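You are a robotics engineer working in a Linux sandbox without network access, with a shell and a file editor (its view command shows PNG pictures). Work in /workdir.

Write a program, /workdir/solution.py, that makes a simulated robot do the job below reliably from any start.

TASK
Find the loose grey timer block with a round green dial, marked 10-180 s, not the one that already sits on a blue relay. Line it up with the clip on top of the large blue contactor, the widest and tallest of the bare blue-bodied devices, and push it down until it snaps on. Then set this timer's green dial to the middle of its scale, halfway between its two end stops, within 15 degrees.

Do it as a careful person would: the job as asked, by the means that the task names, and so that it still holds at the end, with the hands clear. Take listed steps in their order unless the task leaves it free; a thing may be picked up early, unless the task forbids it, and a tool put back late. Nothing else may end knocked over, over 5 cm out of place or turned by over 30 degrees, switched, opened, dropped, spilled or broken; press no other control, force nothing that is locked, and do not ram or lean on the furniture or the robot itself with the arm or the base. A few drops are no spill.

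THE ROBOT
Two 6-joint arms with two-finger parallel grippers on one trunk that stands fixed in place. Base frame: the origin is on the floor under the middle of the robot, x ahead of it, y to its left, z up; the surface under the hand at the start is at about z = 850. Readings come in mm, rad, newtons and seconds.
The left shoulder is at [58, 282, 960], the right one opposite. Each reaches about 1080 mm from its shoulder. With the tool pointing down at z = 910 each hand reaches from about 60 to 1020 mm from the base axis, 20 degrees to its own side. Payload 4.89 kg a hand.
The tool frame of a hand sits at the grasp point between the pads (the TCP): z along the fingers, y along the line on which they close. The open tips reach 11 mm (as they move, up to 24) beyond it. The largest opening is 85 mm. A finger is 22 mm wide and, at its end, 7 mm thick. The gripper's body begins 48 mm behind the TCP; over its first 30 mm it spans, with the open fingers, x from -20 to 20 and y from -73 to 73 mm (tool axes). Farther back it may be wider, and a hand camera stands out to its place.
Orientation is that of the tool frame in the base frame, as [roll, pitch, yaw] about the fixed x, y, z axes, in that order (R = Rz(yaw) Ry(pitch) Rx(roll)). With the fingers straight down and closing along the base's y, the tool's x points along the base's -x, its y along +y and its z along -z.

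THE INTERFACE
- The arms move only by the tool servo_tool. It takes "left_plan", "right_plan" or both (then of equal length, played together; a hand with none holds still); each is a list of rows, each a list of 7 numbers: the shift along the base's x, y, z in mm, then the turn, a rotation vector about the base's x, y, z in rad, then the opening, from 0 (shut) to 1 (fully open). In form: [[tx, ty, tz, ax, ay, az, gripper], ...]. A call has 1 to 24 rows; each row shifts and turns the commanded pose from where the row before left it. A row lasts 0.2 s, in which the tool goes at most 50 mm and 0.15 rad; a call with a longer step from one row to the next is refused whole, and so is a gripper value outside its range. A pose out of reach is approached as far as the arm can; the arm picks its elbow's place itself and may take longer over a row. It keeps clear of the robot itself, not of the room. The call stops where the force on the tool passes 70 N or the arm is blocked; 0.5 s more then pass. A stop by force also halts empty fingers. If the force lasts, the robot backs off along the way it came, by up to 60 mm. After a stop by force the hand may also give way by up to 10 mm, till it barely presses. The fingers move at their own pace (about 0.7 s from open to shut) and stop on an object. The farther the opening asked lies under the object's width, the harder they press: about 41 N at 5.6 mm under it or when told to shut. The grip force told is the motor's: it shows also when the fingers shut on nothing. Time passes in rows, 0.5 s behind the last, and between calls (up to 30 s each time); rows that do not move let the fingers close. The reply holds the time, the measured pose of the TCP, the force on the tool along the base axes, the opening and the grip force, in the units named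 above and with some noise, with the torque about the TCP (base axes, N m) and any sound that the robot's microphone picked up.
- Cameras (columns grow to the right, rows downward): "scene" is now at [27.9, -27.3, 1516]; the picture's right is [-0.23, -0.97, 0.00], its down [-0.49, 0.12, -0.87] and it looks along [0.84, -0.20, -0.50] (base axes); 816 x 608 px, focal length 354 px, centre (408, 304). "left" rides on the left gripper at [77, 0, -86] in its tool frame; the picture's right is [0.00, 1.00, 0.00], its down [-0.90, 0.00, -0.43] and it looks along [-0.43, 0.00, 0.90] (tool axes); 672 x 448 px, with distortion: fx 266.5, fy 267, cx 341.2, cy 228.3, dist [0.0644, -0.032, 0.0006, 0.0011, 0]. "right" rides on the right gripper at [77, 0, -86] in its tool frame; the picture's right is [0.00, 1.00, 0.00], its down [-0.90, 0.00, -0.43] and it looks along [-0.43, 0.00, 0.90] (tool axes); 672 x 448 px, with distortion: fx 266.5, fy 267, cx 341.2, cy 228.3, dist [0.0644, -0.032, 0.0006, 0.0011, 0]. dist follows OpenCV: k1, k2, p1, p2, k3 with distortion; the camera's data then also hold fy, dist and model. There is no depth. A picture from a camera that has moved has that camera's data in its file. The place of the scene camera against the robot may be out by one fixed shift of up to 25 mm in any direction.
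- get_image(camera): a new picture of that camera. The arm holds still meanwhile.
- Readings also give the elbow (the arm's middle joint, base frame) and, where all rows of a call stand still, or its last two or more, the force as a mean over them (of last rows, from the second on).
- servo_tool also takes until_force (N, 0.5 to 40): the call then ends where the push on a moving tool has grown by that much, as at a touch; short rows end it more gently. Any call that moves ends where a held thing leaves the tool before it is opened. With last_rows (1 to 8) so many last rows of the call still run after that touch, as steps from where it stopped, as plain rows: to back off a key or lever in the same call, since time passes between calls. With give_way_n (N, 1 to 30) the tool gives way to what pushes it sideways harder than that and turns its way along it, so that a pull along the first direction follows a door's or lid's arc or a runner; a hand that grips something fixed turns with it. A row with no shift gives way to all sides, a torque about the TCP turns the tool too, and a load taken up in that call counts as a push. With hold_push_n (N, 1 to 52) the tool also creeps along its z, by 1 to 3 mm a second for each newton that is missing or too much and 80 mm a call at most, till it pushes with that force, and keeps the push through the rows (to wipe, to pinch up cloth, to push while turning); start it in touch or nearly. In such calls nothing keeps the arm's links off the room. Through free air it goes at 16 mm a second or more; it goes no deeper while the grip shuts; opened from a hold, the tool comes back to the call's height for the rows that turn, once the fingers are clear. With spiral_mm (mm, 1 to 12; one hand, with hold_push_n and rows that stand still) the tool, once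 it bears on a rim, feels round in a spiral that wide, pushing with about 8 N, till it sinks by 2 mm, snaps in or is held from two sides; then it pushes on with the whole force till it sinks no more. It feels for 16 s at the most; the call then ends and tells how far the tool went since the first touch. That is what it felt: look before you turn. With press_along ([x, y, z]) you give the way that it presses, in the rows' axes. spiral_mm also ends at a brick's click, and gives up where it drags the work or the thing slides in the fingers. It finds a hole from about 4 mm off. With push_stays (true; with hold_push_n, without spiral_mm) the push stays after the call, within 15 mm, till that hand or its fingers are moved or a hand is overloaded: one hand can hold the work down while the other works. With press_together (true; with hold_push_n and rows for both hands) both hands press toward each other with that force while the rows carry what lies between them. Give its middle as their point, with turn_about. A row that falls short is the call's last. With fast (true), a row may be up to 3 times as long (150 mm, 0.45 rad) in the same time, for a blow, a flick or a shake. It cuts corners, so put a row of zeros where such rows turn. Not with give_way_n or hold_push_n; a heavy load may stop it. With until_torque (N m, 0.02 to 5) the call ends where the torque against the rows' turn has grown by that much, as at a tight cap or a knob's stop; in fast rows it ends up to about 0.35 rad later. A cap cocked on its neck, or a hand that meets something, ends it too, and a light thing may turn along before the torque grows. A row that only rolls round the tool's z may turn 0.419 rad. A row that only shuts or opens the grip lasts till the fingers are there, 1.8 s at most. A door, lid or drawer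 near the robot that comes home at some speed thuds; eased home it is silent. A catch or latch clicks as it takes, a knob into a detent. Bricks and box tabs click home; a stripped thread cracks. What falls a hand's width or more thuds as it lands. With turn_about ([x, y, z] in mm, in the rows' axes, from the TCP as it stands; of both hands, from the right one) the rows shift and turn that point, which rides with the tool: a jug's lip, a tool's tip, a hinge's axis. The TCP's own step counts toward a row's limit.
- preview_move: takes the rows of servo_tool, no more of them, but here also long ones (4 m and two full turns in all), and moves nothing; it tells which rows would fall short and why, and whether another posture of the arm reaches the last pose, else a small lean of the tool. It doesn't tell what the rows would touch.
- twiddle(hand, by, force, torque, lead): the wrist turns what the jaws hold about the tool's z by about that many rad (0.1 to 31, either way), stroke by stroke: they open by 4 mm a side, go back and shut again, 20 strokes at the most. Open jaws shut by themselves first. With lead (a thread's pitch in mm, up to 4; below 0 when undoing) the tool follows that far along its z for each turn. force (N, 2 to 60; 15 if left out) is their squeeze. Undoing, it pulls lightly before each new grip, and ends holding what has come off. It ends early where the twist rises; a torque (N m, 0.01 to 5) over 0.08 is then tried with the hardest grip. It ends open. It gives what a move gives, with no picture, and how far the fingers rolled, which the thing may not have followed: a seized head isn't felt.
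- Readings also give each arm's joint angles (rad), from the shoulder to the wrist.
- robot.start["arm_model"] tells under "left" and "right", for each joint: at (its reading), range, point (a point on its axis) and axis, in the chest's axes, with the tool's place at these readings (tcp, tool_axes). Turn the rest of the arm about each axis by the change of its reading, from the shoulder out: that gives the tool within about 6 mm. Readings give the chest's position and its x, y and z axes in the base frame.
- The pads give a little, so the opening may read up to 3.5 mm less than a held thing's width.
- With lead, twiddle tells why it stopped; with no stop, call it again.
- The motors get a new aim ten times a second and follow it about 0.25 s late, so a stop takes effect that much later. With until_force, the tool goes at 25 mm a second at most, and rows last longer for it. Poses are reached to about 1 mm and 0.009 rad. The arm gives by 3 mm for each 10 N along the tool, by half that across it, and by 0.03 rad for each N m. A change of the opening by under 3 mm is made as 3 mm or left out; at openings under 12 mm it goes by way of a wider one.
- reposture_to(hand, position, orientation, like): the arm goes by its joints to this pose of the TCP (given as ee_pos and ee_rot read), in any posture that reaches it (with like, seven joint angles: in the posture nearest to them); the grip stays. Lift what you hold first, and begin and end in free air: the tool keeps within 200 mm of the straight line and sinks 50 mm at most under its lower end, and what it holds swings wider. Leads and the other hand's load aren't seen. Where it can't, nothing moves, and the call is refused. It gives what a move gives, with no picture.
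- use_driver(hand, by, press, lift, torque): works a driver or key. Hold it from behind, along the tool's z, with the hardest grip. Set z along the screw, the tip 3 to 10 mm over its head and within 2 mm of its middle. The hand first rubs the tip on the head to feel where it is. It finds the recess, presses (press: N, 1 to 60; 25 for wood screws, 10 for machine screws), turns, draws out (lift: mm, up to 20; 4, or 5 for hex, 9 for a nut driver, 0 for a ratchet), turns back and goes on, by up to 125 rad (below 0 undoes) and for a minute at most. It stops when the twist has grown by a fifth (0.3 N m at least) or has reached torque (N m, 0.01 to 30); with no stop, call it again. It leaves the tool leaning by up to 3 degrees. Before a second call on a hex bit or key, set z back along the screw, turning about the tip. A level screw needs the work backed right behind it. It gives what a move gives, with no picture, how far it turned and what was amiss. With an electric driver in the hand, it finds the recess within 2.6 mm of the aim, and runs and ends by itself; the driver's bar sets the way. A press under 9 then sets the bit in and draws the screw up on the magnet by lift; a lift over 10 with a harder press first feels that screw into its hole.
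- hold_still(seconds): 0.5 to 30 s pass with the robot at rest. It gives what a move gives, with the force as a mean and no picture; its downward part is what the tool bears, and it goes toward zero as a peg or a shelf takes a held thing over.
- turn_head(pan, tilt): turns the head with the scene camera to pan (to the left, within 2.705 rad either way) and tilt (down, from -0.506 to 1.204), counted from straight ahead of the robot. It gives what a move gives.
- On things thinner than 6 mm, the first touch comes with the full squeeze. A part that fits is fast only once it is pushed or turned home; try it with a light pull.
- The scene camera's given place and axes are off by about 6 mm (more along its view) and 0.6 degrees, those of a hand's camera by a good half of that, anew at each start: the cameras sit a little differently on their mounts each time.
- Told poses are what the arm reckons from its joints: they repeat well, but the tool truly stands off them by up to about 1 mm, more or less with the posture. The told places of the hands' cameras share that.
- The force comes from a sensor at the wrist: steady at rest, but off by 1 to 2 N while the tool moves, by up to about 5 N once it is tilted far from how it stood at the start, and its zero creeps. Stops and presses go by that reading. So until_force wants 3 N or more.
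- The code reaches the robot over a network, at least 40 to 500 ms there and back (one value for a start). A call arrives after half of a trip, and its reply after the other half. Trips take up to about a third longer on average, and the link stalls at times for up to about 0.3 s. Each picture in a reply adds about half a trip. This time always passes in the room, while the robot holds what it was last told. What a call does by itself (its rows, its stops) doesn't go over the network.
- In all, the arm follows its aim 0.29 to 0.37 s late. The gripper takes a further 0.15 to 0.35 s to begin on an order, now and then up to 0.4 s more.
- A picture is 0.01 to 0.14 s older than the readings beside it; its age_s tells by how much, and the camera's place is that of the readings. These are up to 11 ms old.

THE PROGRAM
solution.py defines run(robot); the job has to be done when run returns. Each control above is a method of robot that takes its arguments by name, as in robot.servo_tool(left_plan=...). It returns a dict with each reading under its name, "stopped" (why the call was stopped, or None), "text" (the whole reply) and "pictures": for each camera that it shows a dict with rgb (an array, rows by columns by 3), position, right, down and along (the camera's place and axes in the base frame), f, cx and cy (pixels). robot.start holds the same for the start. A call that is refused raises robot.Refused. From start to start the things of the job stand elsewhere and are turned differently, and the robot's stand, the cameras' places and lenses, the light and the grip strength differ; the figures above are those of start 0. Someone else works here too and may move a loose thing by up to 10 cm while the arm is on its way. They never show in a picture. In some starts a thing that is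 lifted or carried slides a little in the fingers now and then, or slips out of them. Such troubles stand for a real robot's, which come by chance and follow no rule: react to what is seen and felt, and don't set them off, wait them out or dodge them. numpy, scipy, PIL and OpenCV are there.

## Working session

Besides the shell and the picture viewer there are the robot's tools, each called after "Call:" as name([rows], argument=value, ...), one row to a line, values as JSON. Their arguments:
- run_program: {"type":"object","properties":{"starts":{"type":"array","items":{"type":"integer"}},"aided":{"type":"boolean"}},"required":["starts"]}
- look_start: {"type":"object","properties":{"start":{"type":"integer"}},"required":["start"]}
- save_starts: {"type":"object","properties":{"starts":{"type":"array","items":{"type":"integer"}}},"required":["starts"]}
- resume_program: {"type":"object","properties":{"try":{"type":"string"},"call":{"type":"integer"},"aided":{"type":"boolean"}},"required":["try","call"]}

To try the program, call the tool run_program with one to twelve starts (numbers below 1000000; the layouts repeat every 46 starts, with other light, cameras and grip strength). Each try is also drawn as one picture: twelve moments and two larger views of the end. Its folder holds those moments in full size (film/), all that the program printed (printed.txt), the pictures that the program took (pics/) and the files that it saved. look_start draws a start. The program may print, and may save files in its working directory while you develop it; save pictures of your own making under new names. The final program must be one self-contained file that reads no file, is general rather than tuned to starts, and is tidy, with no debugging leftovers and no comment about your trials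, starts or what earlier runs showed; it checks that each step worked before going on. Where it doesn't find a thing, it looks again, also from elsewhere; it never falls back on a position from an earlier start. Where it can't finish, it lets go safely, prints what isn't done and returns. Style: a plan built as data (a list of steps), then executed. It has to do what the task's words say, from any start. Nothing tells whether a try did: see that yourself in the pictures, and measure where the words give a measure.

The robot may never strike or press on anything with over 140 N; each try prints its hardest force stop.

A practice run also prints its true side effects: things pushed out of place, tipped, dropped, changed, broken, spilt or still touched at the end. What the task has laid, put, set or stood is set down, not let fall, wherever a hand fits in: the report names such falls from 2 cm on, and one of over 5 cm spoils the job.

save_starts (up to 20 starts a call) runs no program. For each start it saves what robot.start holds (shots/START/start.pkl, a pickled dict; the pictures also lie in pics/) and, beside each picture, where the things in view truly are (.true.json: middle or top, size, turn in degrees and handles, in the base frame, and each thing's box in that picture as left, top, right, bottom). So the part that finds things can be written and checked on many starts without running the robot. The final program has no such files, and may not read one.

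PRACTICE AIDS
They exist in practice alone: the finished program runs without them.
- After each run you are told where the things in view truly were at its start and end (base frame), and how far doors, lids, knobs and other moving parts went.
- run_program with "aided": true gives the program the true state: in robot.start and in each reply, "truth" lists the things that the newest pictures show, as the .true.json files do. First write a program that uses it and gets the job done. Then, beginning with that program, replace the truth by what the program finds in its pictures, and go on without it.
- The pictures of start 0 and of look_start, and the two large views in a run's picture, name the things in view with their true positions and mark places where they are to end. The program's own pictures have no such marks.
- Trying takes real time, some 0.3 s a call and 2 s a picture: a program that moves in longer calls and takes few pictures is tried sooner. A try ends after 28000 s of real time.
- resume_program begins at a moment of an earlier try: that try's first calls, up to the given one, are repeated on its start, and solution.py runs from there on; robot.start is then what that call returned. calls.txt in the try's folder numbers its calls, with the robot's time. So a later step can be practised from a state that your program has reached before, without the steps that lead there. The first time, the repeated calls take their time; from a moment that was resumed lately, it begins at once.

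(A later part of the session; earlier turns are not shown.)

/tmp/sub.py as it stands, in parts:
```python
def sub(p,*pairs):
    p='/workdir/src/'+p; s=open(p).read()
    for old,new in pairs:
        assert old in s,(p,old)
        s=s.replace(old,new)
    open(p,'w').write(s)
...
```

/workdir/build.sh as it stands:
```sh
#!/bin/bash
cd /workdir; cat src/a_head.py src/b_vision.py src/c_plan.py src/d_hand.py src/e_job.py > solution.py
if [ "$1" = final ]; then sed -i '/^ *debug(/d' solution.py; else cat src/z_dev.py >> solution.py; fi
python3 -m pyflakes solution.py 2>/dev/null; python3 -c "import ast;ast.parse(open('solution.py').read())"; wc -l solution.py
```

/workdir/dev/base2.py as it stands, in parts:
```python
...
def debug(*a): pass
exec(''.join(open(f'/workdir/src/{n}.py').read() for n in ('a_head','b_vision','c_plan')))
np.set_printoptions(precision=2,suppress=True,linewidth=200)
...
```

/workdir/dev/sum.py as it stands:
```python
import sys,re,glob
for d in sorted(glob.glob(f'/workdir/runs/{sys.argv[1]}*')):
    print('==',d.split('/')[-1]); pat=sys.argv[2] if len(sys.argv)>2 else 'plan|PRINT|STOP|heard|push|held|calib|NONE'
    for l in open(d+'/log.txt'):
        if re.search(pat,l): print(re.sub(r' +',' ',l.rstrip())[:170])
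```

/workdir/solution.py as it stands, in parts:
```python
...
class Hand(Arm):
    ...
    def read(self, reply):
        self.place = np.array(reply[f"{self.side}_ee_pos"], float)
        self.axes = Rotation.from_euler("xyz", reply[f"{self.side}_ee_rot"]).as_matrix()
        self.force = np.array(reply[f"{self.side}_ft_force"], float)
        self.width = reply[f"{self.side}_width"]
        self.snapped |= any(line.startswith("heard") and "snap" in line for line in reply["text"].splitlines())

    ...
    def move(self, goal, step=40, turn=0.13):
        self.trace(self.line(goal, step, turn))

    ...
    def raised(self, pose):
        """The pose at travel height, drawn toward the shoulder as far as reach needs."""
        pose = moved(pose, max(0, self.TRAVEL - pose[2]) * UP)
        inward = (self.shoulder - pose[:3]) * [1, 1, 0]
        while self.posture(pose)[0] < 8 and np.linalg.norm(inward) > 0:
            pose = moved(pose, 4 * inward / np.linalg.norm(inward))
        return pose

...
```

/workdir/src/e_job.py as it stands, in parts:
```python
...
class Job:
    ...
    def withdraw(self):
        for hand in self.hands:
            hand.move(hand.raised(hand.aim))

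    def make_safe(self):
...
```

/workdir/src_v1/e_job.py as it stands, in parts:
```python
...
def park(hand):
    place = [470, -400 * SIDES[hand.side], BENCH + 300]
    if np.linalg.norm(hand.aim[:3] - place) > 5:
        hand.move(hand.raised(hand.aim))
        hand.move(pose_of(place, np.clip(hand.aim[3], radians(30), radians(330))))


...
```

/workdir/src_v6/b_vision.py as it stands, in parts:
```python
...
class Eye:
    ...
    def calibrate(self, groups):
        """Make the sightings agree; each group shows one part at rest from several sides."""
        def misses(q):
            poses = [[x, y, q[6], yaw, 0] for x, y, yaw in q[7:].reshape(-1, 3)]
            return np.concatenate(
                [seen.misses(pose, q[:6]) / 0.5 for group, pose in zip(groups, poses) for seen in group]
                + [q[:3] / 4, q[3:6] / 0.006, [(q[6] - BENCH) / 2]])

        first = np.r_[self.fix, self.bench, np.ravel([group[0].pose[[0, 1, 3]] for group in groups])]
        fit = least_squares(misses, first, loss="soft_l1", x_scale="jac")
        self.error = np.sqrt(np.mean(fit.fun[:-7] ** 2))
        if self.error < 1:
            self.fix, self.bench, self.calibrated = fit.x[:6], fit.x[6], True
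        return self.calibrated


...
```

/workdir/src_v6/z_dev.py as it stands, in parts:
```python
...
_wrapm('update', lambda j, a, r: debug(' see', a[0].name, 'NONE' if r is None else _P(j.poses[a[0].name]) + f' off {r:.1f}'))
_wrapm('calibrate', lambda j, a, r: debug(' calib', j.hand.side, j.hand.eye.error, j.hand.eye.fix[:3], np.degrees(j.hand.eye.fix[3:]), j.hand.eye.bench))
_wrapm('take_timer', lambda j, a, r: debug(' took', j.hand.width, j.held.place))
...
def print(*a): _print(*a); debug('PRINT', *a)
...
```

Call:
run_program(starts=[210,211,212,213,214,215,216,217,218,219])

```text
start 210: the program ran to its end; ended at 160 s after 100 calls; force stops 0; side effects: none; picture: runs/046_start210/film.png
truly, at the start (base frame, mm): large contactor middle [993.0, -104.0, 896.0], turned -91.0 degrees; 10-180 s delay dial middle [830.0, -120.0, 903.0], turned to -90.0 degrees (shut -135.0, open 135.0); level timer mode dial middle [749.0, 138.0, 915.0], turned to -0.0 degrees (shut -135.0, open 135.0); green box middle [810.0, -400.0, 888.0], turned -90.0 degrees; level timer range dial middle [762.0, 139.0, 915.0], turned to -0.0 degrees (shut -135.0, open 135.0); terminal screwdriver middle [815.0, -265.0, 865.0], turned -2.0 degrees; level timer time dial middle [775.0, 139.0, 917.0], turned to -0.0 degrees (shut -135.0, open 135.0); phase monitor middle [773.0, 113.0, 890.0], turned -90.0 degrees; level timer middle [765.0, 136.0, 882.0], turned -88.0 degrees; time relay middle [773.0, 92.0, 890.0], turned -90.0 degrees; float switch middle [760.0, 193.0, 871.0], turned -112.0 degrees; float switch lead middle [794.0, 165.0, 899.0]; float middle [755.0, 196.0, 865.0], slid to 5.0 (shut 0.0, open 8.0); time relay middle [774.0, 69.0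, 890.0], turned -90.0 degrees; current dial middle [819.0, 50.0, 926.0], turned to 0.0 degrees (shut -135.0, open 135.0); auxiliary contact block middle [748.0, 296.0, 869.0], turned -91.0 degrees
truly, at the end (base frame, mm): large contactor middle [992.0, -103.0, 896.0], turned -93.0 degrees; 10-180 s delay dial middle [994.0, -103.0, 993.0], turned to -0.8 degrees (shut -135.0, open 135.0); pneumatic timer middle [994.0, -103.0, 965.0], turned -93.0 degrees; timer release catch middle [973.0, -102.0, 959.0], turned to -0.0 degrees (shut 0.0, open 16.0); contact carrier middle [994.0, -103.0, 938.0], slid to -0.0 (shut 0.0, open 4.0); power relay middle [1025.0, -18.0, 863.0], turned -92.0 degrees; dimmer module middle [1083.0, -11.0, 862.0], turned -94.0 degrees; latching relay middle [1013.0, 34.0, 861.0], turned -87.0 degrees; starter start button middle [820.0, 20.0, 926.0], slid to 0.0 (shut 0.0, open 4.0); starter stop button middle [819.0, 36.0, 922.0], slid to 4.0 (shut 0.0, open 4.0); sealed relay middle [1108.0, 39.0, 860.0], turned -75.0 degrees; contact carrier middle [914.0, 119.0, 924.0], slid to -0.0 (shut 0.0, open 4.0); contactor test plunger middle [1020.0, 138.0, 938.0], slid to -0.0 (shut 0.0, open 4.0); power module middle [1158.0, -9.0, 860.0], turned -80.0 degrees; solid-state relay middle [1056.0, 80.0, 861.0], turned -89.0 degrees; motor starter middle [819.0, 34.0, 887.0], turned -89.0 degrees
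truly, parts that move: 10-180 s delay dial turns from -135 (shut) to 135 (open) degrees: -90 at the start, -90 to -0.8 on the way, -0.8 at the end; level timer mode dial turns from -135 (shut) to 135 (open) degrees: -0 at the start, -0 to -0 on the way, -0 at the end; level timer range dial turns from -135 (shut) to 135 (open) degrees: -0 at the start, -0 to -0 on the way, -0 at the end; level timer time dial turns from -135 (shut) to 135 (open) degrees: -0 at the start, -0 to -0 on the way, -0 at the end; float slides from 0 (shut) to 8 (open) mm: 5 at the start, 5 to 5 on the way, 5 at the end; current dial turns from -135 (shut) to 135 (open) degrees: 0 at the start, 0 to 0 on the way, 0 at the end; contact block catch turns from 0 (shut) to 16 (open) degrees: -0 at the start, -0 to -0 on the way, -0 at the end; timer release catch turns from 0 (shut) to 16 (open) degrees: -0 at the start, -0 to -0 on the way, -0 at the end
The timer is on the contactor and its dial is at mid-scale.

start 211: the program ran to its end; ended at 170 s after 99 calls; force stops 0; side effects: none; picture: runs/046_start211/film.png
truly, at the start (base frame, mm): large contactor middle [945.0, -78.0, 896.0], turned -44.0 degrees; 10-180 s delay dial middle [830.0, -120.0, 903.0], turned to -90.0 degrees (shut -135.0, open 135.0); green box middle [810.0, -400.0, 888.0], turned -90.0 degrees; level timer mode dial middle [749.0, 139.0, 915.0], turned to -0.0 degrees (shut -135.0, open 135.0); level timer range dial middle [762.0, 139.0, 915.0], turned to -0.0 degrees (shut -135.0, open 135.0); terminal screwdriver middle [815.0, -265.0, 865.0], turned -2.0 degrees; float switch middle [760.0, 193.0, 871.0], turned -112.0 degrees; float middle [755.0, 196.0, 865.0], slid to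 5.0 (shut 0.0, open 8.0); level timer middle [765.0, 136.0, 882.0], turned -88.0 degrees; contact block catch middle [728.0, 297.0, 858.0], turned to -0.0 degrees (shut 0.0, open 16.0); auxiliary contact block middle [748.0, 296.0, 869.0], turned -91.0 degrees; float switch lead middle [794.0, 165.0, 899.0]; phase monitor middle [773.0, 113.0, 890.0], turned -90.0 degrees; label flap middle [813.0, 257.0, 912.0], turned to -0.0 degrees (shut 0.0, open 100.0); time relay middle [773.0, 92.0, 890.0], turned -90.0 degrees; time relay middle [774.0, 69.0, 890.0], turned -90.0 degrees
truly, at the end (base frame, mm): large contactor middle [945.0, -78.0, 896.0], turned -44.0 degrees; 10-180 s delay dial middle [946.0, -77.0, 993.0], turned to -0.5 degrees (shut -135.0, open 135.0); pneumatic timer middle [946.0, -77.0, 965.0], turned 136.0 degrees; timer release catch middle [960.0, -62.0, 959.0], turned to -0.0 degrees (shut 0.0, open 16.0); power relay middle [1025.0, -18.0, 863.0], turned -92.0 degrees; starter stop button middle [819.0, 36.0, 922.0], slid to 4.0 (shut 0.0, open 4.0); current dial middle [819.0, 50.0, 926.0], turned to 0.0 degrees (shut -135.0, open 135.0); latching relay middle [1013.0, 34.0, 861.0], turned -87.0 degrees; contact carrier middle [914.0, 119.0, 924.0], slid to -0.0 (shut 0.0, open 4.0); motor starter middle [819.0, 34.0, 887.0], turned -89.0 degrees; dimmer module middle [1083.0, -11.0, 862.0], turned -94.0 degrees; time relay range dial middle [787.0, 74.0, 931.0], turned to 0.0 degrees (shut -135.0, open 135.0); contactor test plunger middle [1020.0, 138.0, 938.0], slid to -0.0 (shut 0.0, open 4.0); time relay time dial middle [778.0, 74.0, 931.0], turned to 0.0 degrees (shut -135.0, open 135.0); control relay middle [912.0, 119.0, 889.0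], turned -89.0 degrees; time relay range dial middle [786.0, 98.0, 931.0], turned to 0.0 degrees (shut -135.0, open 135.0)
truly, parts that move: 10-180 s delay dial turns from -135 (shut) to 135 (open) degrees: -90 at the start, -90 to -0.5 on the way, -0.5 at the end; level timer mode dial turns from -135 (shut) to 135 (open) degrees: -0 at the start, -0 to -0 on the way, -0 at the end; level timer range dial turns from -135 (shut) to 135 (open) degrees: -0 at the start, -0 to -0 on the way, -0 at the end; float slides from 0 (shut) to 8 (open) mm: 5 at the start, 5 to 5 on the way, 5 at the end; contact block catch turns from 0 (shut) to 16 (open) degrees: -0 at the start, -0 to -0 on the way, -0 at the end; label flap turns from 0 (shut) to 100 (open) degrees: -0 at the start, -0 to -0 on the way, -0 at the end; contact block catch turns from 0 (shut) to 16 (open) degrees: -0 at the start, -0 to -0 on the way, -0 at the end; contact block catch turns from 0 (shut) to 16 (open) degrees: -0 at the start, -0 to -0 on the way, -0 at the end
The timer is on the contactor and its dial is at mid-scale.

start 212: the program ran to its end; ended at 166 s after 99 calls; force stops 0; side effects: none; picture: runs/046_start212/film.png
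truly, at the start (base frame, mm): large contactor middle [883.0, 84.0, 896.0], turned 11.0 degrees; 10-180 s delay dial middle [780.0, -70.0, 903.0], turned to -90.0 degrees (shut -135.0, open 135.0); level timer mode dial middle [699.0, 189.0, 915.0], turned to -0.0 degrees (shut -135.0, open 135.0); level timer range dial middle [712.0, 189.0, 915.0], turned to -0.0 degrees (shut -135.0, open 135.0); level timer time dial middle [725.0, 190.0, 917.0], turned to -0.0 degrees (shut -135.0, open 135.0); contact block plunger middle [698.0, 333.0, 887.0], slid to -0.0 (shut 0.0, open 3.0); float switch lead middle [744.0, 215.0, 899.0]; float switch middle [710.0, 243.0, 871.0], turned -112.0 degrees; label flap middle [763.0, 307.0, 912.0], turned to -0.0 degrees (shut 0.0, open 100.0); float middle [705.0, 246.0, 865.0], slid to 5.0 (shut 0.0, open 8.0); level timer middle [715.0, 186.0, 882.0], turned -88.0 degrees; auxiliary contact block middle [698.0, 346.0, 869.0], turned -91.0 degrees; phase monitor middle [723.0, 163.0, 890.0], turned -90.0 degrees; contact block plunger middle [699.0, 386.0, 887.0], slid to -0.0 (shut 0.0, open 3.0); contact block catch middle [678.0, 347.0, 858.0], turned to -0.0 degrees (shut 0.0, open 16.0); time relay middle [723.0, 142.0, 890.0], turned -90.0 degrees
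truly, at the end (base frame, mm): large contactor middle [851.0, 15.0, 896.0], turned 10.0 degrees; 10-180 s delay dial middle [850.0, 17.0, 993.0], turned to -0.7 degrees (shut -135.0, open 135.0); pneumatic timer middle [851.0, 17.0, 965.0], turned -169.0 degrees; timer release catch middle [847.0, 37.0, 959.0], turned to -0.0 degrees (shut 0.0, open 16.0); contact carrier middle [851.0, 17.0, 938.0], slid to -0.0 (shut 0.0, open 4.0); starter start button middle [770.0, 70.0, 926.0], slid to 0.0 (shut 0.0, open 4.0); starter stop button middle [769.0, 86.0, 922.0], slid to 4.0 (shut 0.0, open 4.0); current dial middle [769.0, 100.0, 926.0], turned to 0.0 degrees (shut -135.0, open 135.0); motor starter middle [769.0, 84.0, 887.0], turned -89.0 degrees; contact carrier middle [864.0, 169.0, 924.0], slid to -0.0 (shut 0.0, open 4.0); time relay range dial middle [737.0, 124.0, 931.0], turned to 0.0 degrees (shut -135.0, open 135.0); time relay time dial middle [728.0, 124.0, 931.0], turned to 0.0 degrees (shut -135.0, open 135.0); time relay range dial middle [736.0, 148.0, 931.0], turned to 0.0 degrees (shut -135.0, open 135.0); time relay time dial middle [728.0, 148.0, 931.0], turned to 0.0 degrees (shut -135.0, open 135.0); control relay middle [862.0, 169.0, 889.0], turned -89.0 degrees; power relay middle [975.0, 32.0, 863.0], turned -92.0 degrees
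truly, parts that move: 10-180 s delay dial turns from -135 (shut) to 135 (open) degrees: -90 at the start, -90 to -0.7 on the way, -0.7 at the end; level timer mode dial turns from -135 (shut) to 135 (open) degrees: -0 at the start, -0 to -0 on the way, -0 at the end; level timer range dial turns from -135 (shut) to 135 (open) degrees: -0 at the start, -0 to -0 on the way, -0 at the end; level timer time dial turns from -135 (shut) to 135 (open) degrees: -0 at the start, -0 to -0 on the way, -0 at the end; contact block plunger slides from 0 (shut) to 3 (open) mm: -0 at the start, -0 to -0 on the way, -0 at the end; label flap turns from 0 (shut) to 100 (open) degrees: -0 at the start, -0 to -0 on the way, -0 at the end; float slides from 0 (shut) to 8 (open) mm: 5 at the start, 5 to 5 on the way, 5 at the end; contact block catch turns from 0 (shut) to 16 (open) degrees: -0 at the start, -0 to -0 on the way, -0 at the end
The timer is on the contactor and its dial is at mid-scale.

start 213: the program ran to its end; ended at 149 s after 99 calls; force stops 0; side effects: none; picture: runs/046_start213/film.png
truly, at the start (base frame, mm): large contactor middle [861.0, 55.0, 896.0], turned -9.0 degrees; 10-180 s delay dial middle [780.0, -70.0, 903.0], turned to -90.0 degrees (shut -135.0, open 135.0); level timer mode dial middle [699.0, 188.0, 915.0], turned to -0.0 degrees (shut -135.0, open 135.0); level timer range dial middle [712.0, 189.0, 915.0], turned to -0.0 degrees (shut -135.0, open 135.0); level timer time dial middle [725.0, 189.0, 917.0], turned to -0.0 degrees (shut -135.0, open 135.0); level timer middle [715.0, 186.0, 882.0], turned -88.0 degrees; phase monitor middle [723.0, 163.0, 890.0], turned -90.0 degrees; float switch middle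 [710.0, 243.0, 871.0], turned -112.0 degrees; contact block plunger middle [698.0, 333.0, 887.0], slid to -0.0 (shut 0.0, open 3.0); float middle [705.0, 246.0, 865.0], slid to 5.0 (shut 0.0, open 8.0); float switch lead middle [744.0, 215.0, 899.0]; time relay middle [723.0, 142.0, 890.0], turned -90.0 degrees; time relay middle [724.0, 119.0, 890.0], turned -90.0 degrees; auxiliary contact block middle [698.0, 346.0, 869.0], turned -91.0 degrees; contact block catch middle [678.0, 347.0, 858.0], turned to -0.0 degrees (shut 0.0, open 16.0); label flap middle [763.0, 307.0, 912.0], turned to -0.0 degrees (shut 0.0, open 100.0)
truly, at the end (base frame, mm): large contactor middle [881.0, -23.0, 896.0], turned -11.0 degrees; 10-180 s delay dial middle [881.0, -21.0, 993.0], turned to -0.2 degrees (shut -135.0, open 135.0); pneumatic timer middle [881.0, -21.0, 965.0], turned 169.0 degrees; timer release catch middle [885.0, -1.0, 959.0], turned to -0.0 degrees (shut 0.0, open 16.0); contact carrier middle [881.0, -21.0, 938.0], slid to -0.0 (shut 0.0, open 4.0); starter start button middle [770.0, 70.0, 926.0], slid to 0.0 (shut 0.0, open 4.0); starter stop button middle [769.0, 86.0, 922.0], slid to 4.0 (shut 0.0, open 4.0); current dial middle [769.0, 100.0, 926.0], turned to 0.0 degrees (shut -135.0, open 135.0); power relay middle [975.0, 32.0, 863.0], turned -92.0 degrees; motor starter middle [769.0, 84.0, 887.0], turned -89.0 degrees; latching relay middle [963.0, 84.0, 861.0], turned -87.0 degrees; contact carrier middle [864.0, 169.0, 924.0], slid to -0.0 (shut 0.0, open 4.0); time relay range dial middle [737.0, 124.0, 931.0], turned to 0.0 degrees (shut -135.0, open 135.0); time relay time dial middle [728.0, 124.0, 931.0], turned to 0.0 degrees (shut -135.0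, open 135.0); dimmer module middle [1033.0, 39.0, 862.0], turned -94.0 degrees; control relay middle [862.0, 168.0, 889.0], turned -89.0 degrees
truly, parts that move: 10-180 s delay dial turns from -135 (shut) to 135 (open) degrees: -90 at the start, -90 to -0.2 on the way, -0.2 at the end; level timer mode dial turns from -135 (shut) to 135 (open) degrees: -0 at the start, -0 to -0 on the way, -0 at the end; level timer range dial turns from -135 (shut) to 135 (open) degrees: -0 at the start, -0 to -0 on the way, -0 at the end; level timer time dial turns from -135 (shut) to 135 (open) degrees: -0 at the start, -0 to -0 on the way, -0 at the end; contact block plunger slides from 0 (shut) to 3 (open) mm: -0 at the start, -0 to -0 on the way, -0 at the end; float slides from 0 (shut) to 8 (open) mm: 5 at the start, 5 to 5 on the way, 5 at the end; contact block catch turns from 0 (shut) to 16 (open) degrees: -0 at the start, -0 to -0 on the way, -0 at the end; label flap turns from 0 (shut) to 100 (open) degrees: -0 at the start, -0 to -0 on the way, -0 at the end
The timer is on the contactor and its dial is at mid-scale.

start 214: the program ran to its end; ended at 156 s after 88 calls; force stops 0; side effects: none; picture: runs/046_start214/film.png
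truly, at the start (base frame, mm): large contactor middle [954.0, -136.0, 896.0], turned 25.0 degrees; 10-180 s delay dial middle [780.0, -70.0, 903.0], turned to -90.0 degrees (shut -135.0, open 135.0); level timer mode dial middle [699.0, 188.0, 915.0], turned to -0.0 degrees (shut -135.0, open 135.0); level timer range dial middle [712.0, 189.0, 915.0], turned to -0.0 degrees (shut -135.0, open 135.0); level timer time dial middle [725.0, 189.0, 917.0], turned to -0.0 degrees (shut -135.0, open 135.0); green box middle [760.0, -350.0, 888.0], turned -90.0 degrees; phase monitor middle [723.0, 163.0, 890.0], turned -90.0 degrees; time relay middle [723.0, 142.0, 890.0], turned -90.0 degrees; time relay middle [724.0, 119.0, 890.0], turned -90.0 degrees; current dial middle [769.0, 100.0, 926.0], turned to 0.0 degrees (shut -135.0, open 135.0); level timer middle [715.0, 186.0, 882.0], turned -88.0 degrees; float switch lead middle [744.0, 215.0, 899.0]; starter stop button middle [769.0, 86.0, 922.0], slid to 4.0 (shut 0.0, open 4.0); starter start button middle [770.0, 70.0, 926.0], slid to 0.0 (shut 0.0, open 4.0); float switch middle [710.0, 243.0, 871.0], turned -112.0 degrees; push-button contact block middle [698.0, 71.0, 863.0], turned -87.0 degrees
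truly, at the end (base frame, mm): large contactor middle [954.0, -136.0, 896.0], turned 25.0 degrees; 10-180 s delay dial middle [954.0, -135.0, 993.0], turned to -1.0 degrees (shut -135.0, open 135.0); pneumatic timer middle [954.0, -135.0, 965.0], turned -155.0 degrees; timer release catch middle [945.0, -116.0, 959.0], turned to -0.0 degrees (shut 0.0, open 16.0); power relay middle [975.0, 32.0, 863.0], turned -92.0 degrees; dimmer module middle [1033.0, 39.0, 862.0], turned -94.0 degrees; contactor tester probe lid middle [991.0, -392.0, 999.0], turned to -0.0 degrees (shut 0.0, open 130.0); latching relay middle [963.0, 84.0, 861.0], turned -87.0 degrees; terminal screwdriver middle [765.0, -215.0, 865.0], turned -2.0 degrees; power module middle [1108.0, 41.0, 860.0], turned -80.0 degrees; starter start button middle [770.0, 70.0, 926.0], slid to 0.0 (shut 0.0, open 4.0); sealed relay middle [1058.0, 89.0, 860.0], turned -75.0 degrees; starter stop button middle [769.0, 86.0, 922.0], slid to 4.0 (shut 0.0, open 4.0); current dial middle [769.0, 100.0, 926.0], turned to 0.0 degrees (shut -135.0, open 135.0); solid-state relay middle [1006.0, 130.0, 861.0], turned -89.0 degrees; motor starter middle [769.0, 84.0, 887.0], turned -89.0 degrees
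truly, parts that move: 10-180 s delay dial turns from -135 (shut) to 135 (open) degrees: -90 at the start, -90 to -1 on the way, -1 at the end; level timer mode dial turns from -135 (shut) to 135 (open) degrees: -0 at the start, -0 to -0 on the way, -0 at the end; level timer range dial turns from -135 (shut) to 135 (open) degrees: -0 at the start, -0 to -0 on the way, -0 at the end; level timer time dial turns from -135 (shut) to 135 (open) degrees: -0 at the start, -0 to -0 on the way, -0 at the end; current dial turns from -135 (shut) to 135 (open) degrees: 0 at the start, 0 to 0 on the way, 0 at the end; starter stop button slides from 0 (shut) to 4 (open) mm: 4 at the start, 4 to 4 on the way, 4 at the end; starter start button slides from 0 (shut) to 4 (open) mm: 0 at the start, 0 to 0 on the way, 0 at the end; contact block catch turns from 0 (shut) to 16 (open) degrees: -0 at the start, -0 to -0 on the way, -0 at the end
The timer is on the contactor and its dial is at mid-scale.

start 215: the program ran to its end; ended at 254 s after 135 calls; force stops 0; side effects: none; picture: runs/046_start215/film.png
truly, at the start (base frame, mm): large contactor middle [973.0, 46.0, 896.0], turned -32.0 degrees; 10-180 s delay dial middle [880.0, -70.0, 903.0], turned to -90.0 degrees (shut -135.0, open 135.0); level timer mode dial middle [799.0, 188.0, 915.0], turned to -0.0 degrees (shut -135.0, open 135.0); level timer range dial middle [812.0, 189.0, 915.0], turned to -0.0 degrees (shut -135.0, open 135.0); contact block plunger middle [798.0, 333.0, 887.0], slid to -0.0 (shut 0.0, open 3.0); level timer time dial middle [825.0, 189.0, 917.0], turned to -0.0 degrees (shut -135.0, open 135.0); auxiliary contact block middle [798.0, 346.0, 869.0],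 turned -91.0 degrees; contact block plunger middle [799.0, 386.0, 887.0], slid to -0.0 (shut 0.0, open 3.0); contact block catch middle [778.0, 347.0, 858.0], turned to -0.0 degrees (shut 0.0, open 16.0); float switch middle [810.0, 243.0, 871.0], turned -112.0 degrees; float middle [805.0, 246.0, 865.0], slid to 5.0 (shut 0.0, open 8.0); label flap middle [863.0, 307.0, 912.0], turned to -0.0 degrees (shut 0.0, open 100.0); float switch lead middle [844.0, 215.0, 899.0]; level timer middle [815.0, 186.0, 882.0], turned -88.0 degrees; phase monitor middle [823.0, 163.0, 890.0], turned -90.0 degrees; auxiliary contact block middle [799.0, 399.0, 869.0], turned -90.0 degrees
truly, at the end (base frame, mm): large contactor middle [973.0, 46.0, 896.0], turned -34.0 degrees; 10-180 s delay dial middle [974.0, 48.0, 993.0], turned to -0.2 degrees (shut -135.0, open 135.0); pneumatic timer middle [974.0, 48.0, 965.0], turned -34.0 degrees; timer release catch middle [962.0, 30.0, 959.0], turned to -0.0 degrees (shut 0.0, open 16.0); contact carrier middle [974.0, 48.0, 938.0], slid to -0.0 (shut 0.0, open 4.0); starter start button middle [870.0, 70.0, 926.0], slid to 0.0 (shut 0.0, open 4.0); starter stop button middle [869.0, 86.0, 922.0], slid to 4.0 (shut 0.0, open 4.0); current dial middle [869.0, 100.0, 926.0], turned to 0.0 degrees (shut -135.0, open 135.0); contact carrier middle [964.0, 168.0, 924.0], slid to -0.0 (shut 0.0, open 4.0); motor starter middle [869.0, 84.0, 887.0], turned -89.0 degrees; control relay middle [962.0, 168.0, 889.0], turned -89.0 degrees; contactor test plunger middle [1070.0, 188.0, 938.0], slid to -0.0 (shut 0.0, open 4.0); latching relay middle [1063.0, 84.0, 861.0], turned -87.0 degrees; power relay middle [1075.0, 32.0, 863.0], turned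 -92.0 degrees; contact carrier middle [960.0, 221.0, 924.0], slid to -0.0 (shut 0.0, open 4.0); time relay middle [824.0, 119.0, 890.0], turned -90.0 degrees
truly, parts that move: 10-180 s delay dial turns from -135 (shut) to 135 (open) degrees: -90 at the start, -90 to -0.2 on the way, -0.2 at the end; level timer mode dial turns from -135 (shut) to 135 (open) degrees: -0 at the start, -0 to -0 on the way, -0 at the end; level timer range dial turns from -135 (shut) to 135 (open) degrees: -0 at the start, -0 to -0 on the way, -0 at the end; contact block plunger slides from 0 (shut) to 3 (open) mm: -0 at the start, -0 to -0 on the way, -0 at the end; level timer time dial turns from -135 (shut) to 135 (open) degrees: -0 at the start, -0 to -0 on the way, -0 at the end; contact block catch turns from 0 (shut) to 16 (open) degrees: -0 at the start, -0 to -0 on the way, -0 at the end; float slides from 0 (shut) to 8 (open) mm: 5 at the start, 5 to 5 on the way, 5 at the end; label flap turns from 0 (shut) to 100 (open) degrees: -0 at the start, -0 to -0 on the way, -0 at the end
The timer is on the contactor and its dial is at mid-scale.

start 216: the program ran to its end; ended at 144 s after 99 calls; force stops 0; side effects: none; picture: runs/046_start216/film.png
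truly, at the start (base frame, mm): large contactor middle [1014.0, -106.0, 896.0], turned -47.0 degrees; 10-180 s delay dial middle [830.0, -70.0, 903.0], turned to -90.0 degrees (shut -135.0, open 135.0); level timer mode dial middle [749.0, 189.0, 915.0], turned to -0.0 degrees (shut -135.0, open 135.0); level timer range dial middle [762.0, 189.0, 915.0], turned to -0.0 degrees (shut -135.0, open 135.0); level timer time dial middle [775.0, 190.0, 917.0], turned to -0.0 degrees (shut -135.0, open 135.0); phase monitor middle [773.0, 163.0, 890.0], turned -90.0 degrees; time relay middle [773.0, 142.0, 890.0], turned -90.0 degrees; level timer middle [765.0, 186.0, 882.0], turned -88.0 degrees; green box middle [810.0, -350.0, 888.0], turned -90.0 degrees; time relay middle [774.0, 119.0, 890.0], turned -90.0 degrees; float switch lead middle [794.0, 215.0, 899.0]; float switch middle [760.0, 243.0, 871.0], turned -112.0 degrees; float middle [755.0, 246.0, 865.0], slid to 5.0 (shut 0.0, open 8.0); current dial middle [819.0, 100.0, 926.0], turned to 0.0 degrees (shut -135.0, open 135.0); starter stop button middle [819.0, 86.0, 922.0], slid to 4.0 (shut 0.0, open 4.0); push-button contact block middle [748.0, 71.0, 863.0], turned -87.0 degrees
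truly, at the end (base frame, mm): large contactor middle [1014.0, -103.0, 896.0], turned -48.0 degrees; 10-180 s delay dial middle [1015.0, -102.0, 993.0], turned to -1.5 degrees (shut -135.0, open 135.0); pneumatic timer middle [1015.0, -102.0, 965.0], turned 132.0 degrees; timer release catch middle [1031.0, -88.0, 959.0], turned to -0.0 degrees (shut 0.0, open 16.0); power relay middle [1025.0, 32.0, 863.0], turned -92.0 degrees; dimmer module middle [1083.0, 39.0, 862.0], turned -94.0 degrees; latching relay middle [1013.0, 84.0, 861.0], turned -87.0 degrees; starter start button middle [820.0, 70.0, 926.0], slid to 0.0 (shut 0.0, open 4.0); power module middle [1158.0, 41.0, 860.0], turned -80.0 degrees; sealed relay middle [1108.0, 89.0, 860.0], turned -75.0 degrees; contactor tester probe lid middle [1041.0, -392.0, 999.0], turned to -0.0 degrees (shut 0.0, open 130.0); terminal screwdriver middle [815.0, -215.0, 865.0], turned -2.0 degrees; starter stop button middle [819.0, 86.0, 922.0], slid to 4.0 (shut 0.0, open 4.0); current dial middle [819.0, 100.0, 926.0], turned to 0.0 degrees (shut -135.0, open 135.0); solid-state relay middle [1055.0, 130.0, 861.0], turned -89.0 degrees; motor starter middle [819.0, 84.0, 887.0], turned -89.0 degrees
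truly, parts that move: 10-180 s delay dial turns from -135 (shut) to 135 (open) degrees: -90 at the start, -90 to -1.5 on the way, -1.5 at the end; level timer mode dial turns from -135 (shut) to 135 (open) degrees: -0 at the start, -0 to -0 on the way, -0 at the end; level timer range dial turns from -135 (shut) to 135 (open) degrees: -0 at the start, -0 to -0 on the way, -0 at the end; level timer time dial turns from -135 (shut) to 135 (open) degrees: -0 at the start, -0 to -0 on the way, -0 at the end; float slides from 0 (shut) to 8 (open) mm: 5 at the start, 5 to 5 on the way, 5 at the end; current dial turns from -135 (shut) to 135 (open) degrees: 0 at the start, 0 to 0 on the way, 0 at the end; starter stop button slides from 0 (shut) to 4 (open) mm: 4 at the start, 4 to 4 on the way, 4 at the end; contact block plunger slides from 0 (shut) to 3 (open) mm: -0 at the start, -0 to -0 on the way, -0 at the end
The timer is on the contactor and its dial is at mid-scale.

start 217: the program ran to its end; ended at 202 s after 119 calls; force stops 0; side effects: none; picture: runs/046_start217/film.png
truly, at the start (base frame, mm): large contactor middle [929.0, -65.0, 896.0], turned 14.0 degrees; 10-180 s delay dial middle [830.0, -120.0, 903.0], turned to -90.0 degrees (shut -135.0, open 135.0); green box middle [810.0, -400.0, 888.0], turned -90.0 degrees; terminal screwdriver middle [815.0, -265.0, 865.0], turned -2.0 degrees; level timer mode dial middle [749.0, 138.0, 915.0], turned to -0.0 degrees (shut -135.0, open 135.0); level timer range dial middle [762.0, 139.0, 915.0], turned to -0.0 degrees (shut -135.0, open 135.0); time relay time dial middle [778.0, 74.0, 931.0], turned to 0.0 degrees (shut -135.0, open 135.0); level timer time dial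 middle [775.0, 139.0, 917.0], turned to -0.0 degrees (shut -135.0, open 135.0); time relay range dial middle [787.0, 74.0, 931.0], turned to 0.0 degrees (shut -135.0, open 135.0); phase monitor middle [773.0, 113.0, 890.0], turned -90.0 degrees; time relay middle [773.0, 92.0, 890.0], turned -90.0 degrees; level timer middle [765.0, 136.0, 882.0], turned -88.0 degrees; time relay middle [774.0, 69.0, 890.0], turned -90.0 degrees; float switch middle [760.0, 193.0, 871.0], turned -112.0 degrees; float middle [755.0, 196.0, 865.0], slid to 5.0 (shut 0.0, open 8.0); float switch lead middle [794.0, 165.0, 899.0]
truly, at the end (base frame, mm): large contactor middle [930.0, -65.0, 896.0], turned 14.0 degrees; 10-180 s delay dial middle [929.0, -64.0, 993.0], turned to -0.1 degrees (shut -135.0, open 135.0); pneumatic timer middle [929.0, -64.0, 965.0], turned -167.0 degrees; timer release catch middle [925.0, -43.0, 959.0], turned to -0.0 degrees (shut 0.0, open 16.0); starter start button middle [820.0, 20.0, 926.0], slid to 0.0 (shut 0.0, open 4.0); starter stop button middle [819.0, 36.0, 922.0], slid to 4.0 (shut 0.0, open 4.0); power relay middle [1025.0, -18.0, 863.0], turned -92.0 degrees; contact carrier middle [914.0, 119.0, 924.0], slid to -0.0 (shut 0.0, open 4.0); motor starter middle [819.0, 34.0, 887.0], turned -89.0 degrees; latching relay middle [1013.0, 34.0, 861.0], turned -87.0 degrees; control relay middle [912.0, 118.0, 889.0], turned -89.0 degrees; dimmer module middle [1083.0, -11.0, 862.0], turned -94.0 degrees; time relay middle [774.0, 69.0, 890.0], turned -90.0 degrees; contact carrier middle [910.0, 171.0, 924.0], slid to -0.0 (shut 0.0, open 4.0); four-pole contactor middle [1021.0, 132.0, 896.0], turned -90.0 degrees; solid-state relay middle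 [1056.0, 80.0, 861.0], turned -89.0 degrees
truly, parts that move: 10-180 s delay dial turns from -135 (shut) to 135 (open) degrees: -90 at the start, -90 to -0.1 on the way, -0.1 at the end; level timer mode dial turns from -135 (shut) to 135 (open) degrees: -0 at the start, -0 to -0 on the way, -0 at the end; level timer range dial turns from -135 (shut) to 135 (open) degrees: -0 at the start, -0 to -0 on the way, -0 at the end; time relay time dial turns from -135 (shut) to 135 (open) degrees: 0 at the start, 0 to 0 on the way, 0 at the end; level timer time dial turns from -135 (shut) to 135 (open) degrees: -0 at the start, -0 to -0 on the way, -0 at the end; time relay range dial turns from -135 (shut) to 135 (open) degrees: 0 at the start, 0 to 0 on the way, 0 at the end; float slides from 0 (shut) to 8 (open) mm: 5 at the start, 5 to 5 on the way, 5 at the end; timer release catch turns from 0 (shut) to 16 (open) degrees: -0 at the start, -0 to -0 on the way, -0 at the end
The timer is on the contactor and its dial is at mid-scale.

start 218: the program ran to its end; ended at 140 s after 86 calls; force stops 0; side effects: none; picture: runs/046_start218/film.png
truly, at the start (base frame, mm): large contactor middle [927.0, 62.0, 896.0], turned -95.0 degrees; 10-180 s delay dial middle [830.0, -70.0, 903.0], turned to -90.0 degrees (shut -135.0, open 135.0); level timer mode dial middle [749.0, 188.0, 915.0], turned to -0.0 degrees (shut -135.0, open 135.0); level timer range dial middle [762.0, 189.0, 915.0], turned to -0.0 degrees (shut -135.0, open 135.0); level timer time dial middle [775.0, 189.0, 917.0], turned to -0.0 degrees (shut -135.0, open 135.0); float switch lead middle [794.0, 215.0, 899.0]; phase monitor middle [773.0, 163.0, 890.0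], turned -90.0 degrees; level timer middle [765.0, 186.0, 882.0], turned -88.0 degrees; float switch middle [760.0, 243.0, 871.0], turned -112.0 degrees; time relay middle [773.0, 142.0, 890.0], turned -90.0 degrees; float middle [755.0, 246.0, 865.0], slid to 5.0 (shut 0.0, open 8.0); time relay middle [774.0, 119.0, 890.0], turned -90.0 degrees; label flap middle [813.0, 307.0, 912.0], turned to -0.0 degrees (shut 0.0, open 100.0); current dial middle [819.0, 100.0, 926.0], turned to 0.0 degrees (shut -135.0, open 135.0); auxiliary contact block middle [748.0, 346.0, 869.0], turned -91.0 degrees; contact block catch middle [728.0, 347.0, 858.0], turned to -0.0 degrees (shut 0.0, open 16.0)
truly, at the end (base frame, mm): large contactor middle [928.0, 62.0, 896.0], turned -97.0 degrees; 10-180 s delay dial middle [929.0, 61.0, 993.0], turned to -0.5 degrees (shut -135.0, open 135.0); pneumatic timer middle [929.0, 61.0, 965.0], turned -97.0 degrees; timer release catch middle [908.0, 64.0, 959.0], turned to -0.0 degrees (shut 0.0, open 16.0); contact carrier middle [929.0, 61.0, 938.0], slid to -0.0 (shut 0.0, open 4.0); starter stop button middle [819.0, 86.0, 922.0], slid to 4.0 (shut 0.0, open 4.0); current dial middle [819.0, 100.0, 926.0], turned to 0.0 degrees (shut -135.0, open 135.0); contact carrier middle [914.0, 169.0, 924.0], slid to -0.0 (shut 0.0, open 4.0); motor starter middle [819.0, 84.0, 887.0], turned -89.0 degrees; control relay middle [912.0, 168.0, 889.0], turned -89.0 degrees; contactor test plunger middle [1020.0, 188.0, 938.0], slid to -0.0 (shut 0.0, open 4.0); contact carrier middle [910.0, 221.0, 924.0], slid to -0.0 (shut 0.0, open 4.0); latching relay middle [1013.0, 84.0, 861.0], turned -87.0 degrees; power relay middle [1025.0, 32.0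, 863.0], turned -92.0 degrees; four-pole contactor middle [1021.0, 182.0, 896.0], turned -90.0 degrees; time relay middle [774.0, 119.0, 890.0], turned -90.0 degrees
truly, parts that move: 10-180 s delay dial turns from -135 (shut) to 135 (open) degrees: -90 at the start, -90 to -0.5 on the way, -0.5 at the end; level timer mode dial turns from -135 (shut) to 135 (open) degrees: -0 at the start, -0 to -0 on the way, -0 at the end; level timer range dial turns from -135 (shut) to 135 (open) degrees: -0 at the start, -0 to -0 on the way, -0 at the end; level timer time dial turns from -135 (shut) to 135 (open) degrees: -0 at the start, -0 to -0 on the way, -0 at the end; float slides from 0 (shut) to 8 (open) mm: 5 at the start, 5 to 5 on the way, 5 at the end; label flap turns from 0 (shut) to 100 (open) degrees: -0 at the start, -0 to -0 on the way, -0 at the end; current dial turns from -135 (shut) to 135 (open) degrees: 0 at the start, 0 to 0 on the way, 0 at the end; contact block catch turns from 0 (shut) to 16 (open) degrees: -0 at the start, -0 to -0 on the way, -0 at the end
The timer is on the contactor and its dial is at mid-scale.

start 219: the program ran to its end; ended at 265 s after 163 calls; force stops 0; side effects: none; picture: runs/046_start219/film.png
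truly, at the start (base frame, mm): large contactor middle [1075.0, -164.0, 896.0], turned 124.0 degrees; 10-180 s delay dial middle [880.0, -120.0, 903.0], turned to -90.0 degrees (shut -135.0, open 135.0); level timer mode dial middle [799.0, 138.0, 915.0], turned to -0.0 degrees (shut -135.0, open 135.0); level timer range dial middle [812.0, 139.0, 915.0], turned to -0.0 degrees (shut -135.0, open 135.0); level timer time dial middle [825.0, 139.0, 917.0], turned to -0.0 degrees (shut -135.0, open 135.0); green box middle [860.0, -400.0, 888.0], turned -90.0 degrees; terminal screwdriver middle [865.0, -265.0, 865.0], turned -2.0 degrees; phase monitor middle [823.0, 113.0, 890.0], turned -90.0 degrees; time relay middle [823.0, 92.0, 890.0], turned -90.0 degrees; level timer middle [815.0, 136.0, 882.0], turned -88.0 degrees; time relay middle [824.0, 69.0, 890.0], turned -90.0 degrees; float switch middle [810.0, 193.0, 871.0], turned -112.0 degrees; push-button contact block middle [798.0, 21.0, 863.0], turned -87.0 degrees; float middle [805.0, 196.0, 865.0], slid to 5.0 (shut 0.0, open 8.0); float switch lead middle [844.0, 165.0, 899.0]; current dial middle [869.0, 50.0, 926.0], turned to 0.0 degrees (shut -135.0, open 135.0)
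truly, at the end (base frame, mm): large contactor middle [1075.0, -164.0, 896.0], turned 124.0 degrees; 10-180 s delay dial middle [1074.0, -165.0, 993.0], turned to -2.6 degrees (shut -135.0, open 135.0); pneumatic timer middle [1074.0, -165.0, 965.0], turned -56.0 degrees; timer release catch middle [1056.0, -177.0, 959.0], turned to -0.0 degrees (shut 0.0, open 16.0); contact carrier middle [1074.0, -165.0, 938.0], slid to -0.0 (shut 0.0, open 4.0); power relay middle [1075.0, -18.0, 863.0], turned -92.0 degrees; dimmer module middle [1133.0, -11.0, 862.0], turned -94.0 degrees; latching relay middle [1063.0, 34.0, 861.0], turned -87.0 degrees; contactor tester probe lid middle [1091.0, -442.0, 999.0], turned to -0.0 degrees (shut 0.0, open 130.0); power module middle [1208.0, -9.0, 860.0], turned -80.0 degrees; sealed relay middle [1158.0, 39.0, 860.0], turned -75.0 degrees; terminal screwdriver middle [865.0, -265.0, 865.0], turned -2.0 degrees; solid-state relay middle [1106.0, 80.0, 861.0], turned -89.0 degrees; flat-pin relay socket middle [1216.0, 47.0, 864.0], turned -85.0 degrees; contactor test plunger middle [1070.0, 138.0, 938.0], slid to -0.0 (shut 0.0, open 4.0); motor starter middle [869.0, 34.0, 887.0], turned -89.0 degrees
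truly, parts that move: 10-180 s delay dial turns from -135 (shut) to 135 (open) degrees: -90 at the start, -90 to -2.6 on the way, -2.6 at the end; level timer mode dial turns from -135 (shut) to 135 (open) degrees: -0 at the start, -0 to -0 on the way, -0 at the end; level timer range dial turns from -135 (shut) to 135 (open) degrees: -0 at the start, -0 to -0 on the way, -0 at the end; level timer time dial turns from -135 (shut) to 135 (open) degrees: -0 at the start, -0 to -0 on the way, -0 at the end; float slides from 0 (shut) to 8 (open) mm: 5 at the start, 5 to 5 on the way, 5 at the end; current dial turns from -135 (shut) to 135 (open) degrees: 0 at the start, 0 to 0 on the way, 0 at the end; timer release catch turns from 0 (shut) to 16 (open) degrees: -0 at the start, -0 to -0 on the way, -0 at the end; starter start button slides from 0 (shut) to 4 (open) mm: 0 at the start, 0 to 0 on the way, 0 at the end
The timer is on the contactor and its dial is at mid-scale.
```

View /workdir/runs/046_start219/film.png

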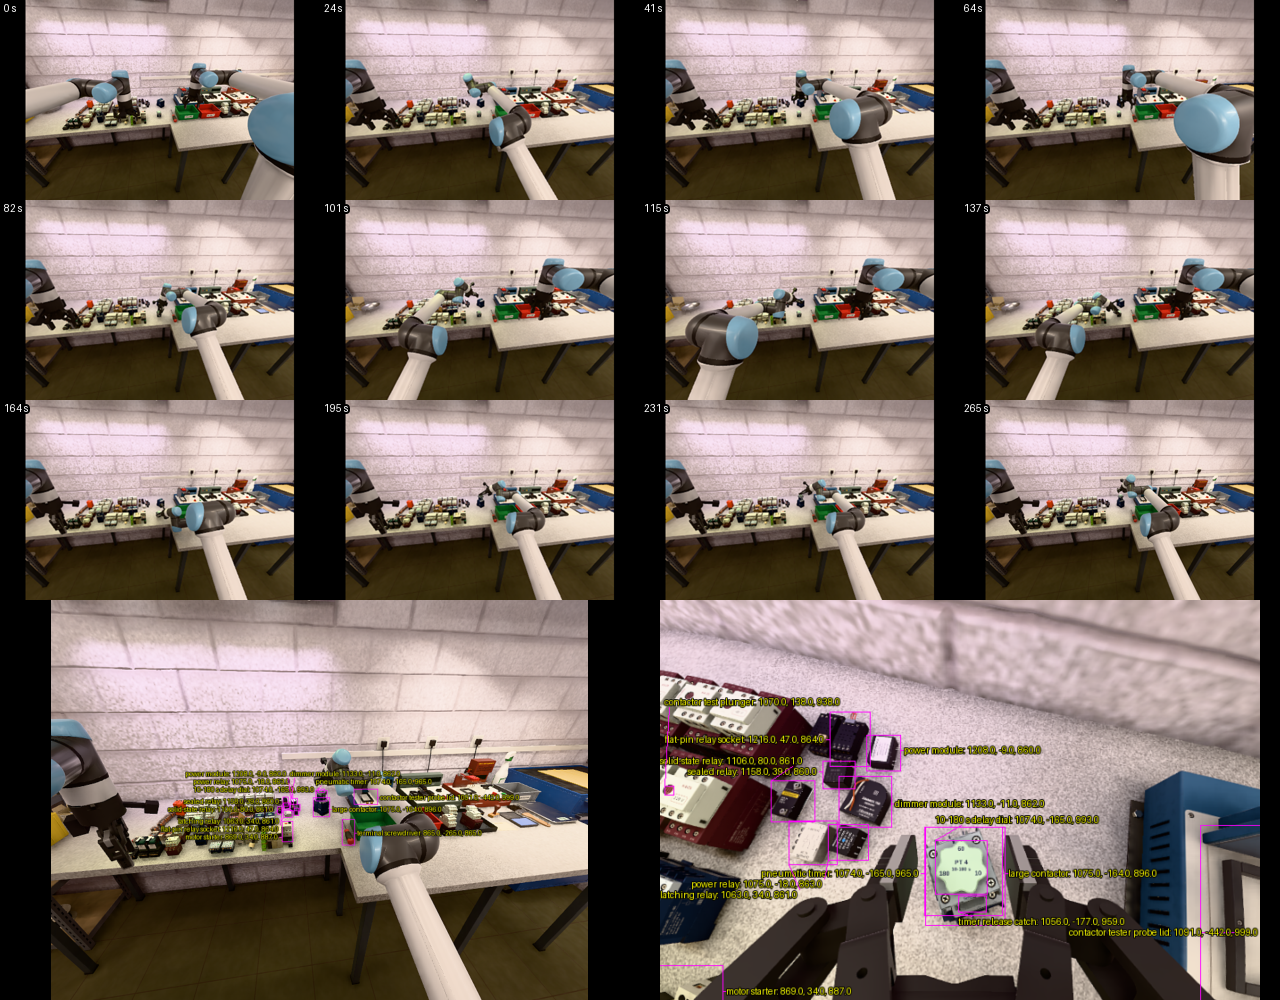

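```bash
cd /workdir; python3 dev/sum.py 046_ 'PRINT Could|STOP|met|push|pull|plan contactor' | grep -v "it sank\|snapped in" | cut -c1-150; python3 -c "import pyflakes" ; python3 -c "import pycodestyle"
```

```text
== 046_start210
== 046_start211
== 046_start212
== 046_start213
== 046_start214
== 046_start215
== 046_start216
== 046_start217
== 046_start218
== 046_start219
Traceback (most recent call last):
  File "<string>", line 1, in <module>
    import pyflakes
ModuleNotFoundError: No module named 'pyflakes'
Traceback (most recent call last):
  File "<string>", line 1, in <module>
    import pycodestyle
ModuleNotFoundError: No module named 'pycodestyle'
```

```bash
cd /workdir; cat > /tmp/e.py <<'E'
exec(open('/tmp/sub.py').read())
sub('b_vision.py',("""        self.error = np.sqrt(np.mean(fit.fun[:-7] ** 2))
        if self.error < 1:
""","""        if np.mean(fit.fun[:-7] ** 2) < 1:
"""))
sub('z_dev.py',("j.hand.eye.error, ",""))
sub('e_job.py',("""        for hand in self.hands:
            hand.move(hand.raised(hand.aim))
""","""        for hand in self.hands:
            hand.park()
"""))
for n in('a_head','b_vision','c_plan','d_hand'):
    p=f'/workdir/src/{n}.py'; s=open(p).read().rstrip('\n')+'\n\n\n'; open(p,'w').write(s)
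p='/workdir/src/e_job.py'; s=open(p).read().rstrip('\n')+'\n'; open(p,'w').write(s)
E
python3 /tmp/e.py; ./build.sh final; cat > dev/lint.py <<'E'
import ast,re,collections
s=open('/workdir/solution.py').read(); t=ast.parse(s)
loads=collections.Counter(n.id for n in ast.walk(t) if isinstance(n,ast.Name) and isinstance(n.ctx,ast.Load))
attrs=collections.Counter(n.attr for n in ast.walk(t) if isinstance(n,ast.Attribute) and isinstance(n.ctx,ast.Load))
for n in ast.walk(t):
    if isinstance(n,(ast.Import,ast.ImportFrom)):
        for a in n.names:
            if not loads[a.asname or a.name]: print('unused import',a.name)
    if isinstance(n,(ast.FunctionDef,ast.ClassDef)) and not loads[n.name] and not attrs[n.name]: print('unused def',n.name)
    if isinstance(n,ast.Attribute) and isinstance(n.ctx,ast.Store) and not attrs[n.attr] and f'"{n.attr}"' not in s: print('unused attr',n.attr)
    if isinstance(n,ast.Name) and isinstance(n.ctx,ast.Store) and not loads[n.id] and n.id!='_': print('unused name',n.id,n.lineno)
    if isinstance(n,ast.FunctionDef):
        L={m.id for m in ast.walk(n) if isinstance(m,ast.Name) and isinstance(m.ctx,ast.Load)}
        for m in ast.walk(n):
            if isinstance(m,ast.Name) and isinstance(m.ctx,ast.Store) and m.id not in L and m.id!='_': print('unused local',n.name,m.id)
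        for a in n.args.args:
            if a.arg not in L and a.arg!='self': print('unused arg',n.name,a.arg)
import builtins
defined={n.id for n in ast.walk(t) if isinstance(n,ast.Name) and isinstance(n.ctx,ast.Store)}|{n.name for n in ast.walk(t) if isinstance(n,(ast.FunctionDef,ast.ClassDef,ast.ExceptHandler))}|{a.arg for a in ast.walk(t) if isinstance(a,ast.arg)}|{a.asname or a.name for a in ast.walk(t) if isinstance(a,ast.alias)}
print('undefined',[n for n in loads if n not in defined and not hasattr(builtins,n)])
print('long',[i+1 for i,l in enumerate(s.split('\n')) if len(l)>120],'blank3',len(re.findall(r'\n\n\n\n',s)),'words',re.findall(r'debug|truth|trial|open\(|pickle|start \d',s))
E
python3 dev/lint.py; grep -n "#" solution.py | cut -c1-140 | head -70
```

```text
1513 solution.py
unused def run
unused name TRAVEL 861
undefined []
long [] blank3 0 words []
23:# ------------------------------------------------------------------ geometry
66:# ----------------------------------------------------------------- the parts
82:# size: outer box; spot: colour, height, inner and outer radius of a telling patch on top;
83:# screws: x, y, z and radius of the dark ring round each head; face: the top's looks;
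84:# green: the picture's layer that the face's green is compared with; near_twin: the turn
85:# after which the top looks nearly the same; mark: the likeness that it takes to pass.
105:# A fallen timer, with the bench round it: lying, counted from its blue foot with the dial
106:# toward +x and the release catch hidden or on top, or standing on its dial.
116:JUMBLED = Part("timer", (57.5, 57.5, 57.5), None, None, None)       # lying anyhow, on top of something
118:# The index mark on the timer's top tells its two ends apart.
121:# The print on the dial, upright; halfway between the stops it is turned by MID_SCALE.
128:# -------------------------------------------------------------------- vision
244:    asides = (0, -11, 11) if part.screws is None else (0,)      # the catch splits a fallen timer's blue in two
455:# ------------------------------------------------------------ reach and room
458:UPPER_ARM, FOREARM, SIDESTEP, WRIST, HAND = 425, 392, 134, 100, 242     # link lengths
460:SELF_GAP = 88       # nearer to the forearm's axis than this, the open hand may make the wrist flip over
463:SEAT = 90           # height of the clipped-on timer's underside over the bench
464:HOVER = 28          # the carried timer passes this far over the seat
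465:WIDE = 78           # the jaws' opening for a stray timer
466:LEEWAY = 46, radians(26)    # a contactor that is slid ends no farther than this from where it first stood
468:# The bench, counted from the place where the timer is first seen: a free lane runs along
469:# x; devices and bins stand on both sides of it, and tall test gear at the back right.
482:        self.home = None            # where the timer was first seen
483:        self.bumps = []             # places where the wrist has been blocked
484:        self.balks = []             # grasps of a stray timer that something was in the way of
485:        self.berth = 4              # the fingers pass the contactor by this much
486:        self.glimpse = None         # where a stray timer was last seen, and close pictures of that place
578:# --------------------------------------------------------------------- plans
580:# A move takes the timer onto the "seat", or gives the "timer" or the "contactor" a turn on the bench.
852:# -------------------------------------------------------------------- motion
861:    TRAVEL = BENCH + 195        # the TCP's height between jobs: over all that stands on the bench
994:# ----------------------------------------------------------------- the steps
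999:# How the timer sits in the jaws: its place in the tool's axes, its yaw counted from the
1000:# hand's heading, and the hand's tilt at which it is level.
1010:        self.poses = {}                 # of the two parts, by name
1011:        self.first_sight = None         # the pictures that first showed the contactor, and its place in them
1015:        self.untouched = {}             # the surveys' pictures from before the timer was handled
1016:        self.newcomer = None            # where something has come to lie since then
1022:    # ---- looking
1115:    # ---- steps
1478:# Each step: what it does, how, the step to go back to if it does not work out, and how often it may be tried so.
```

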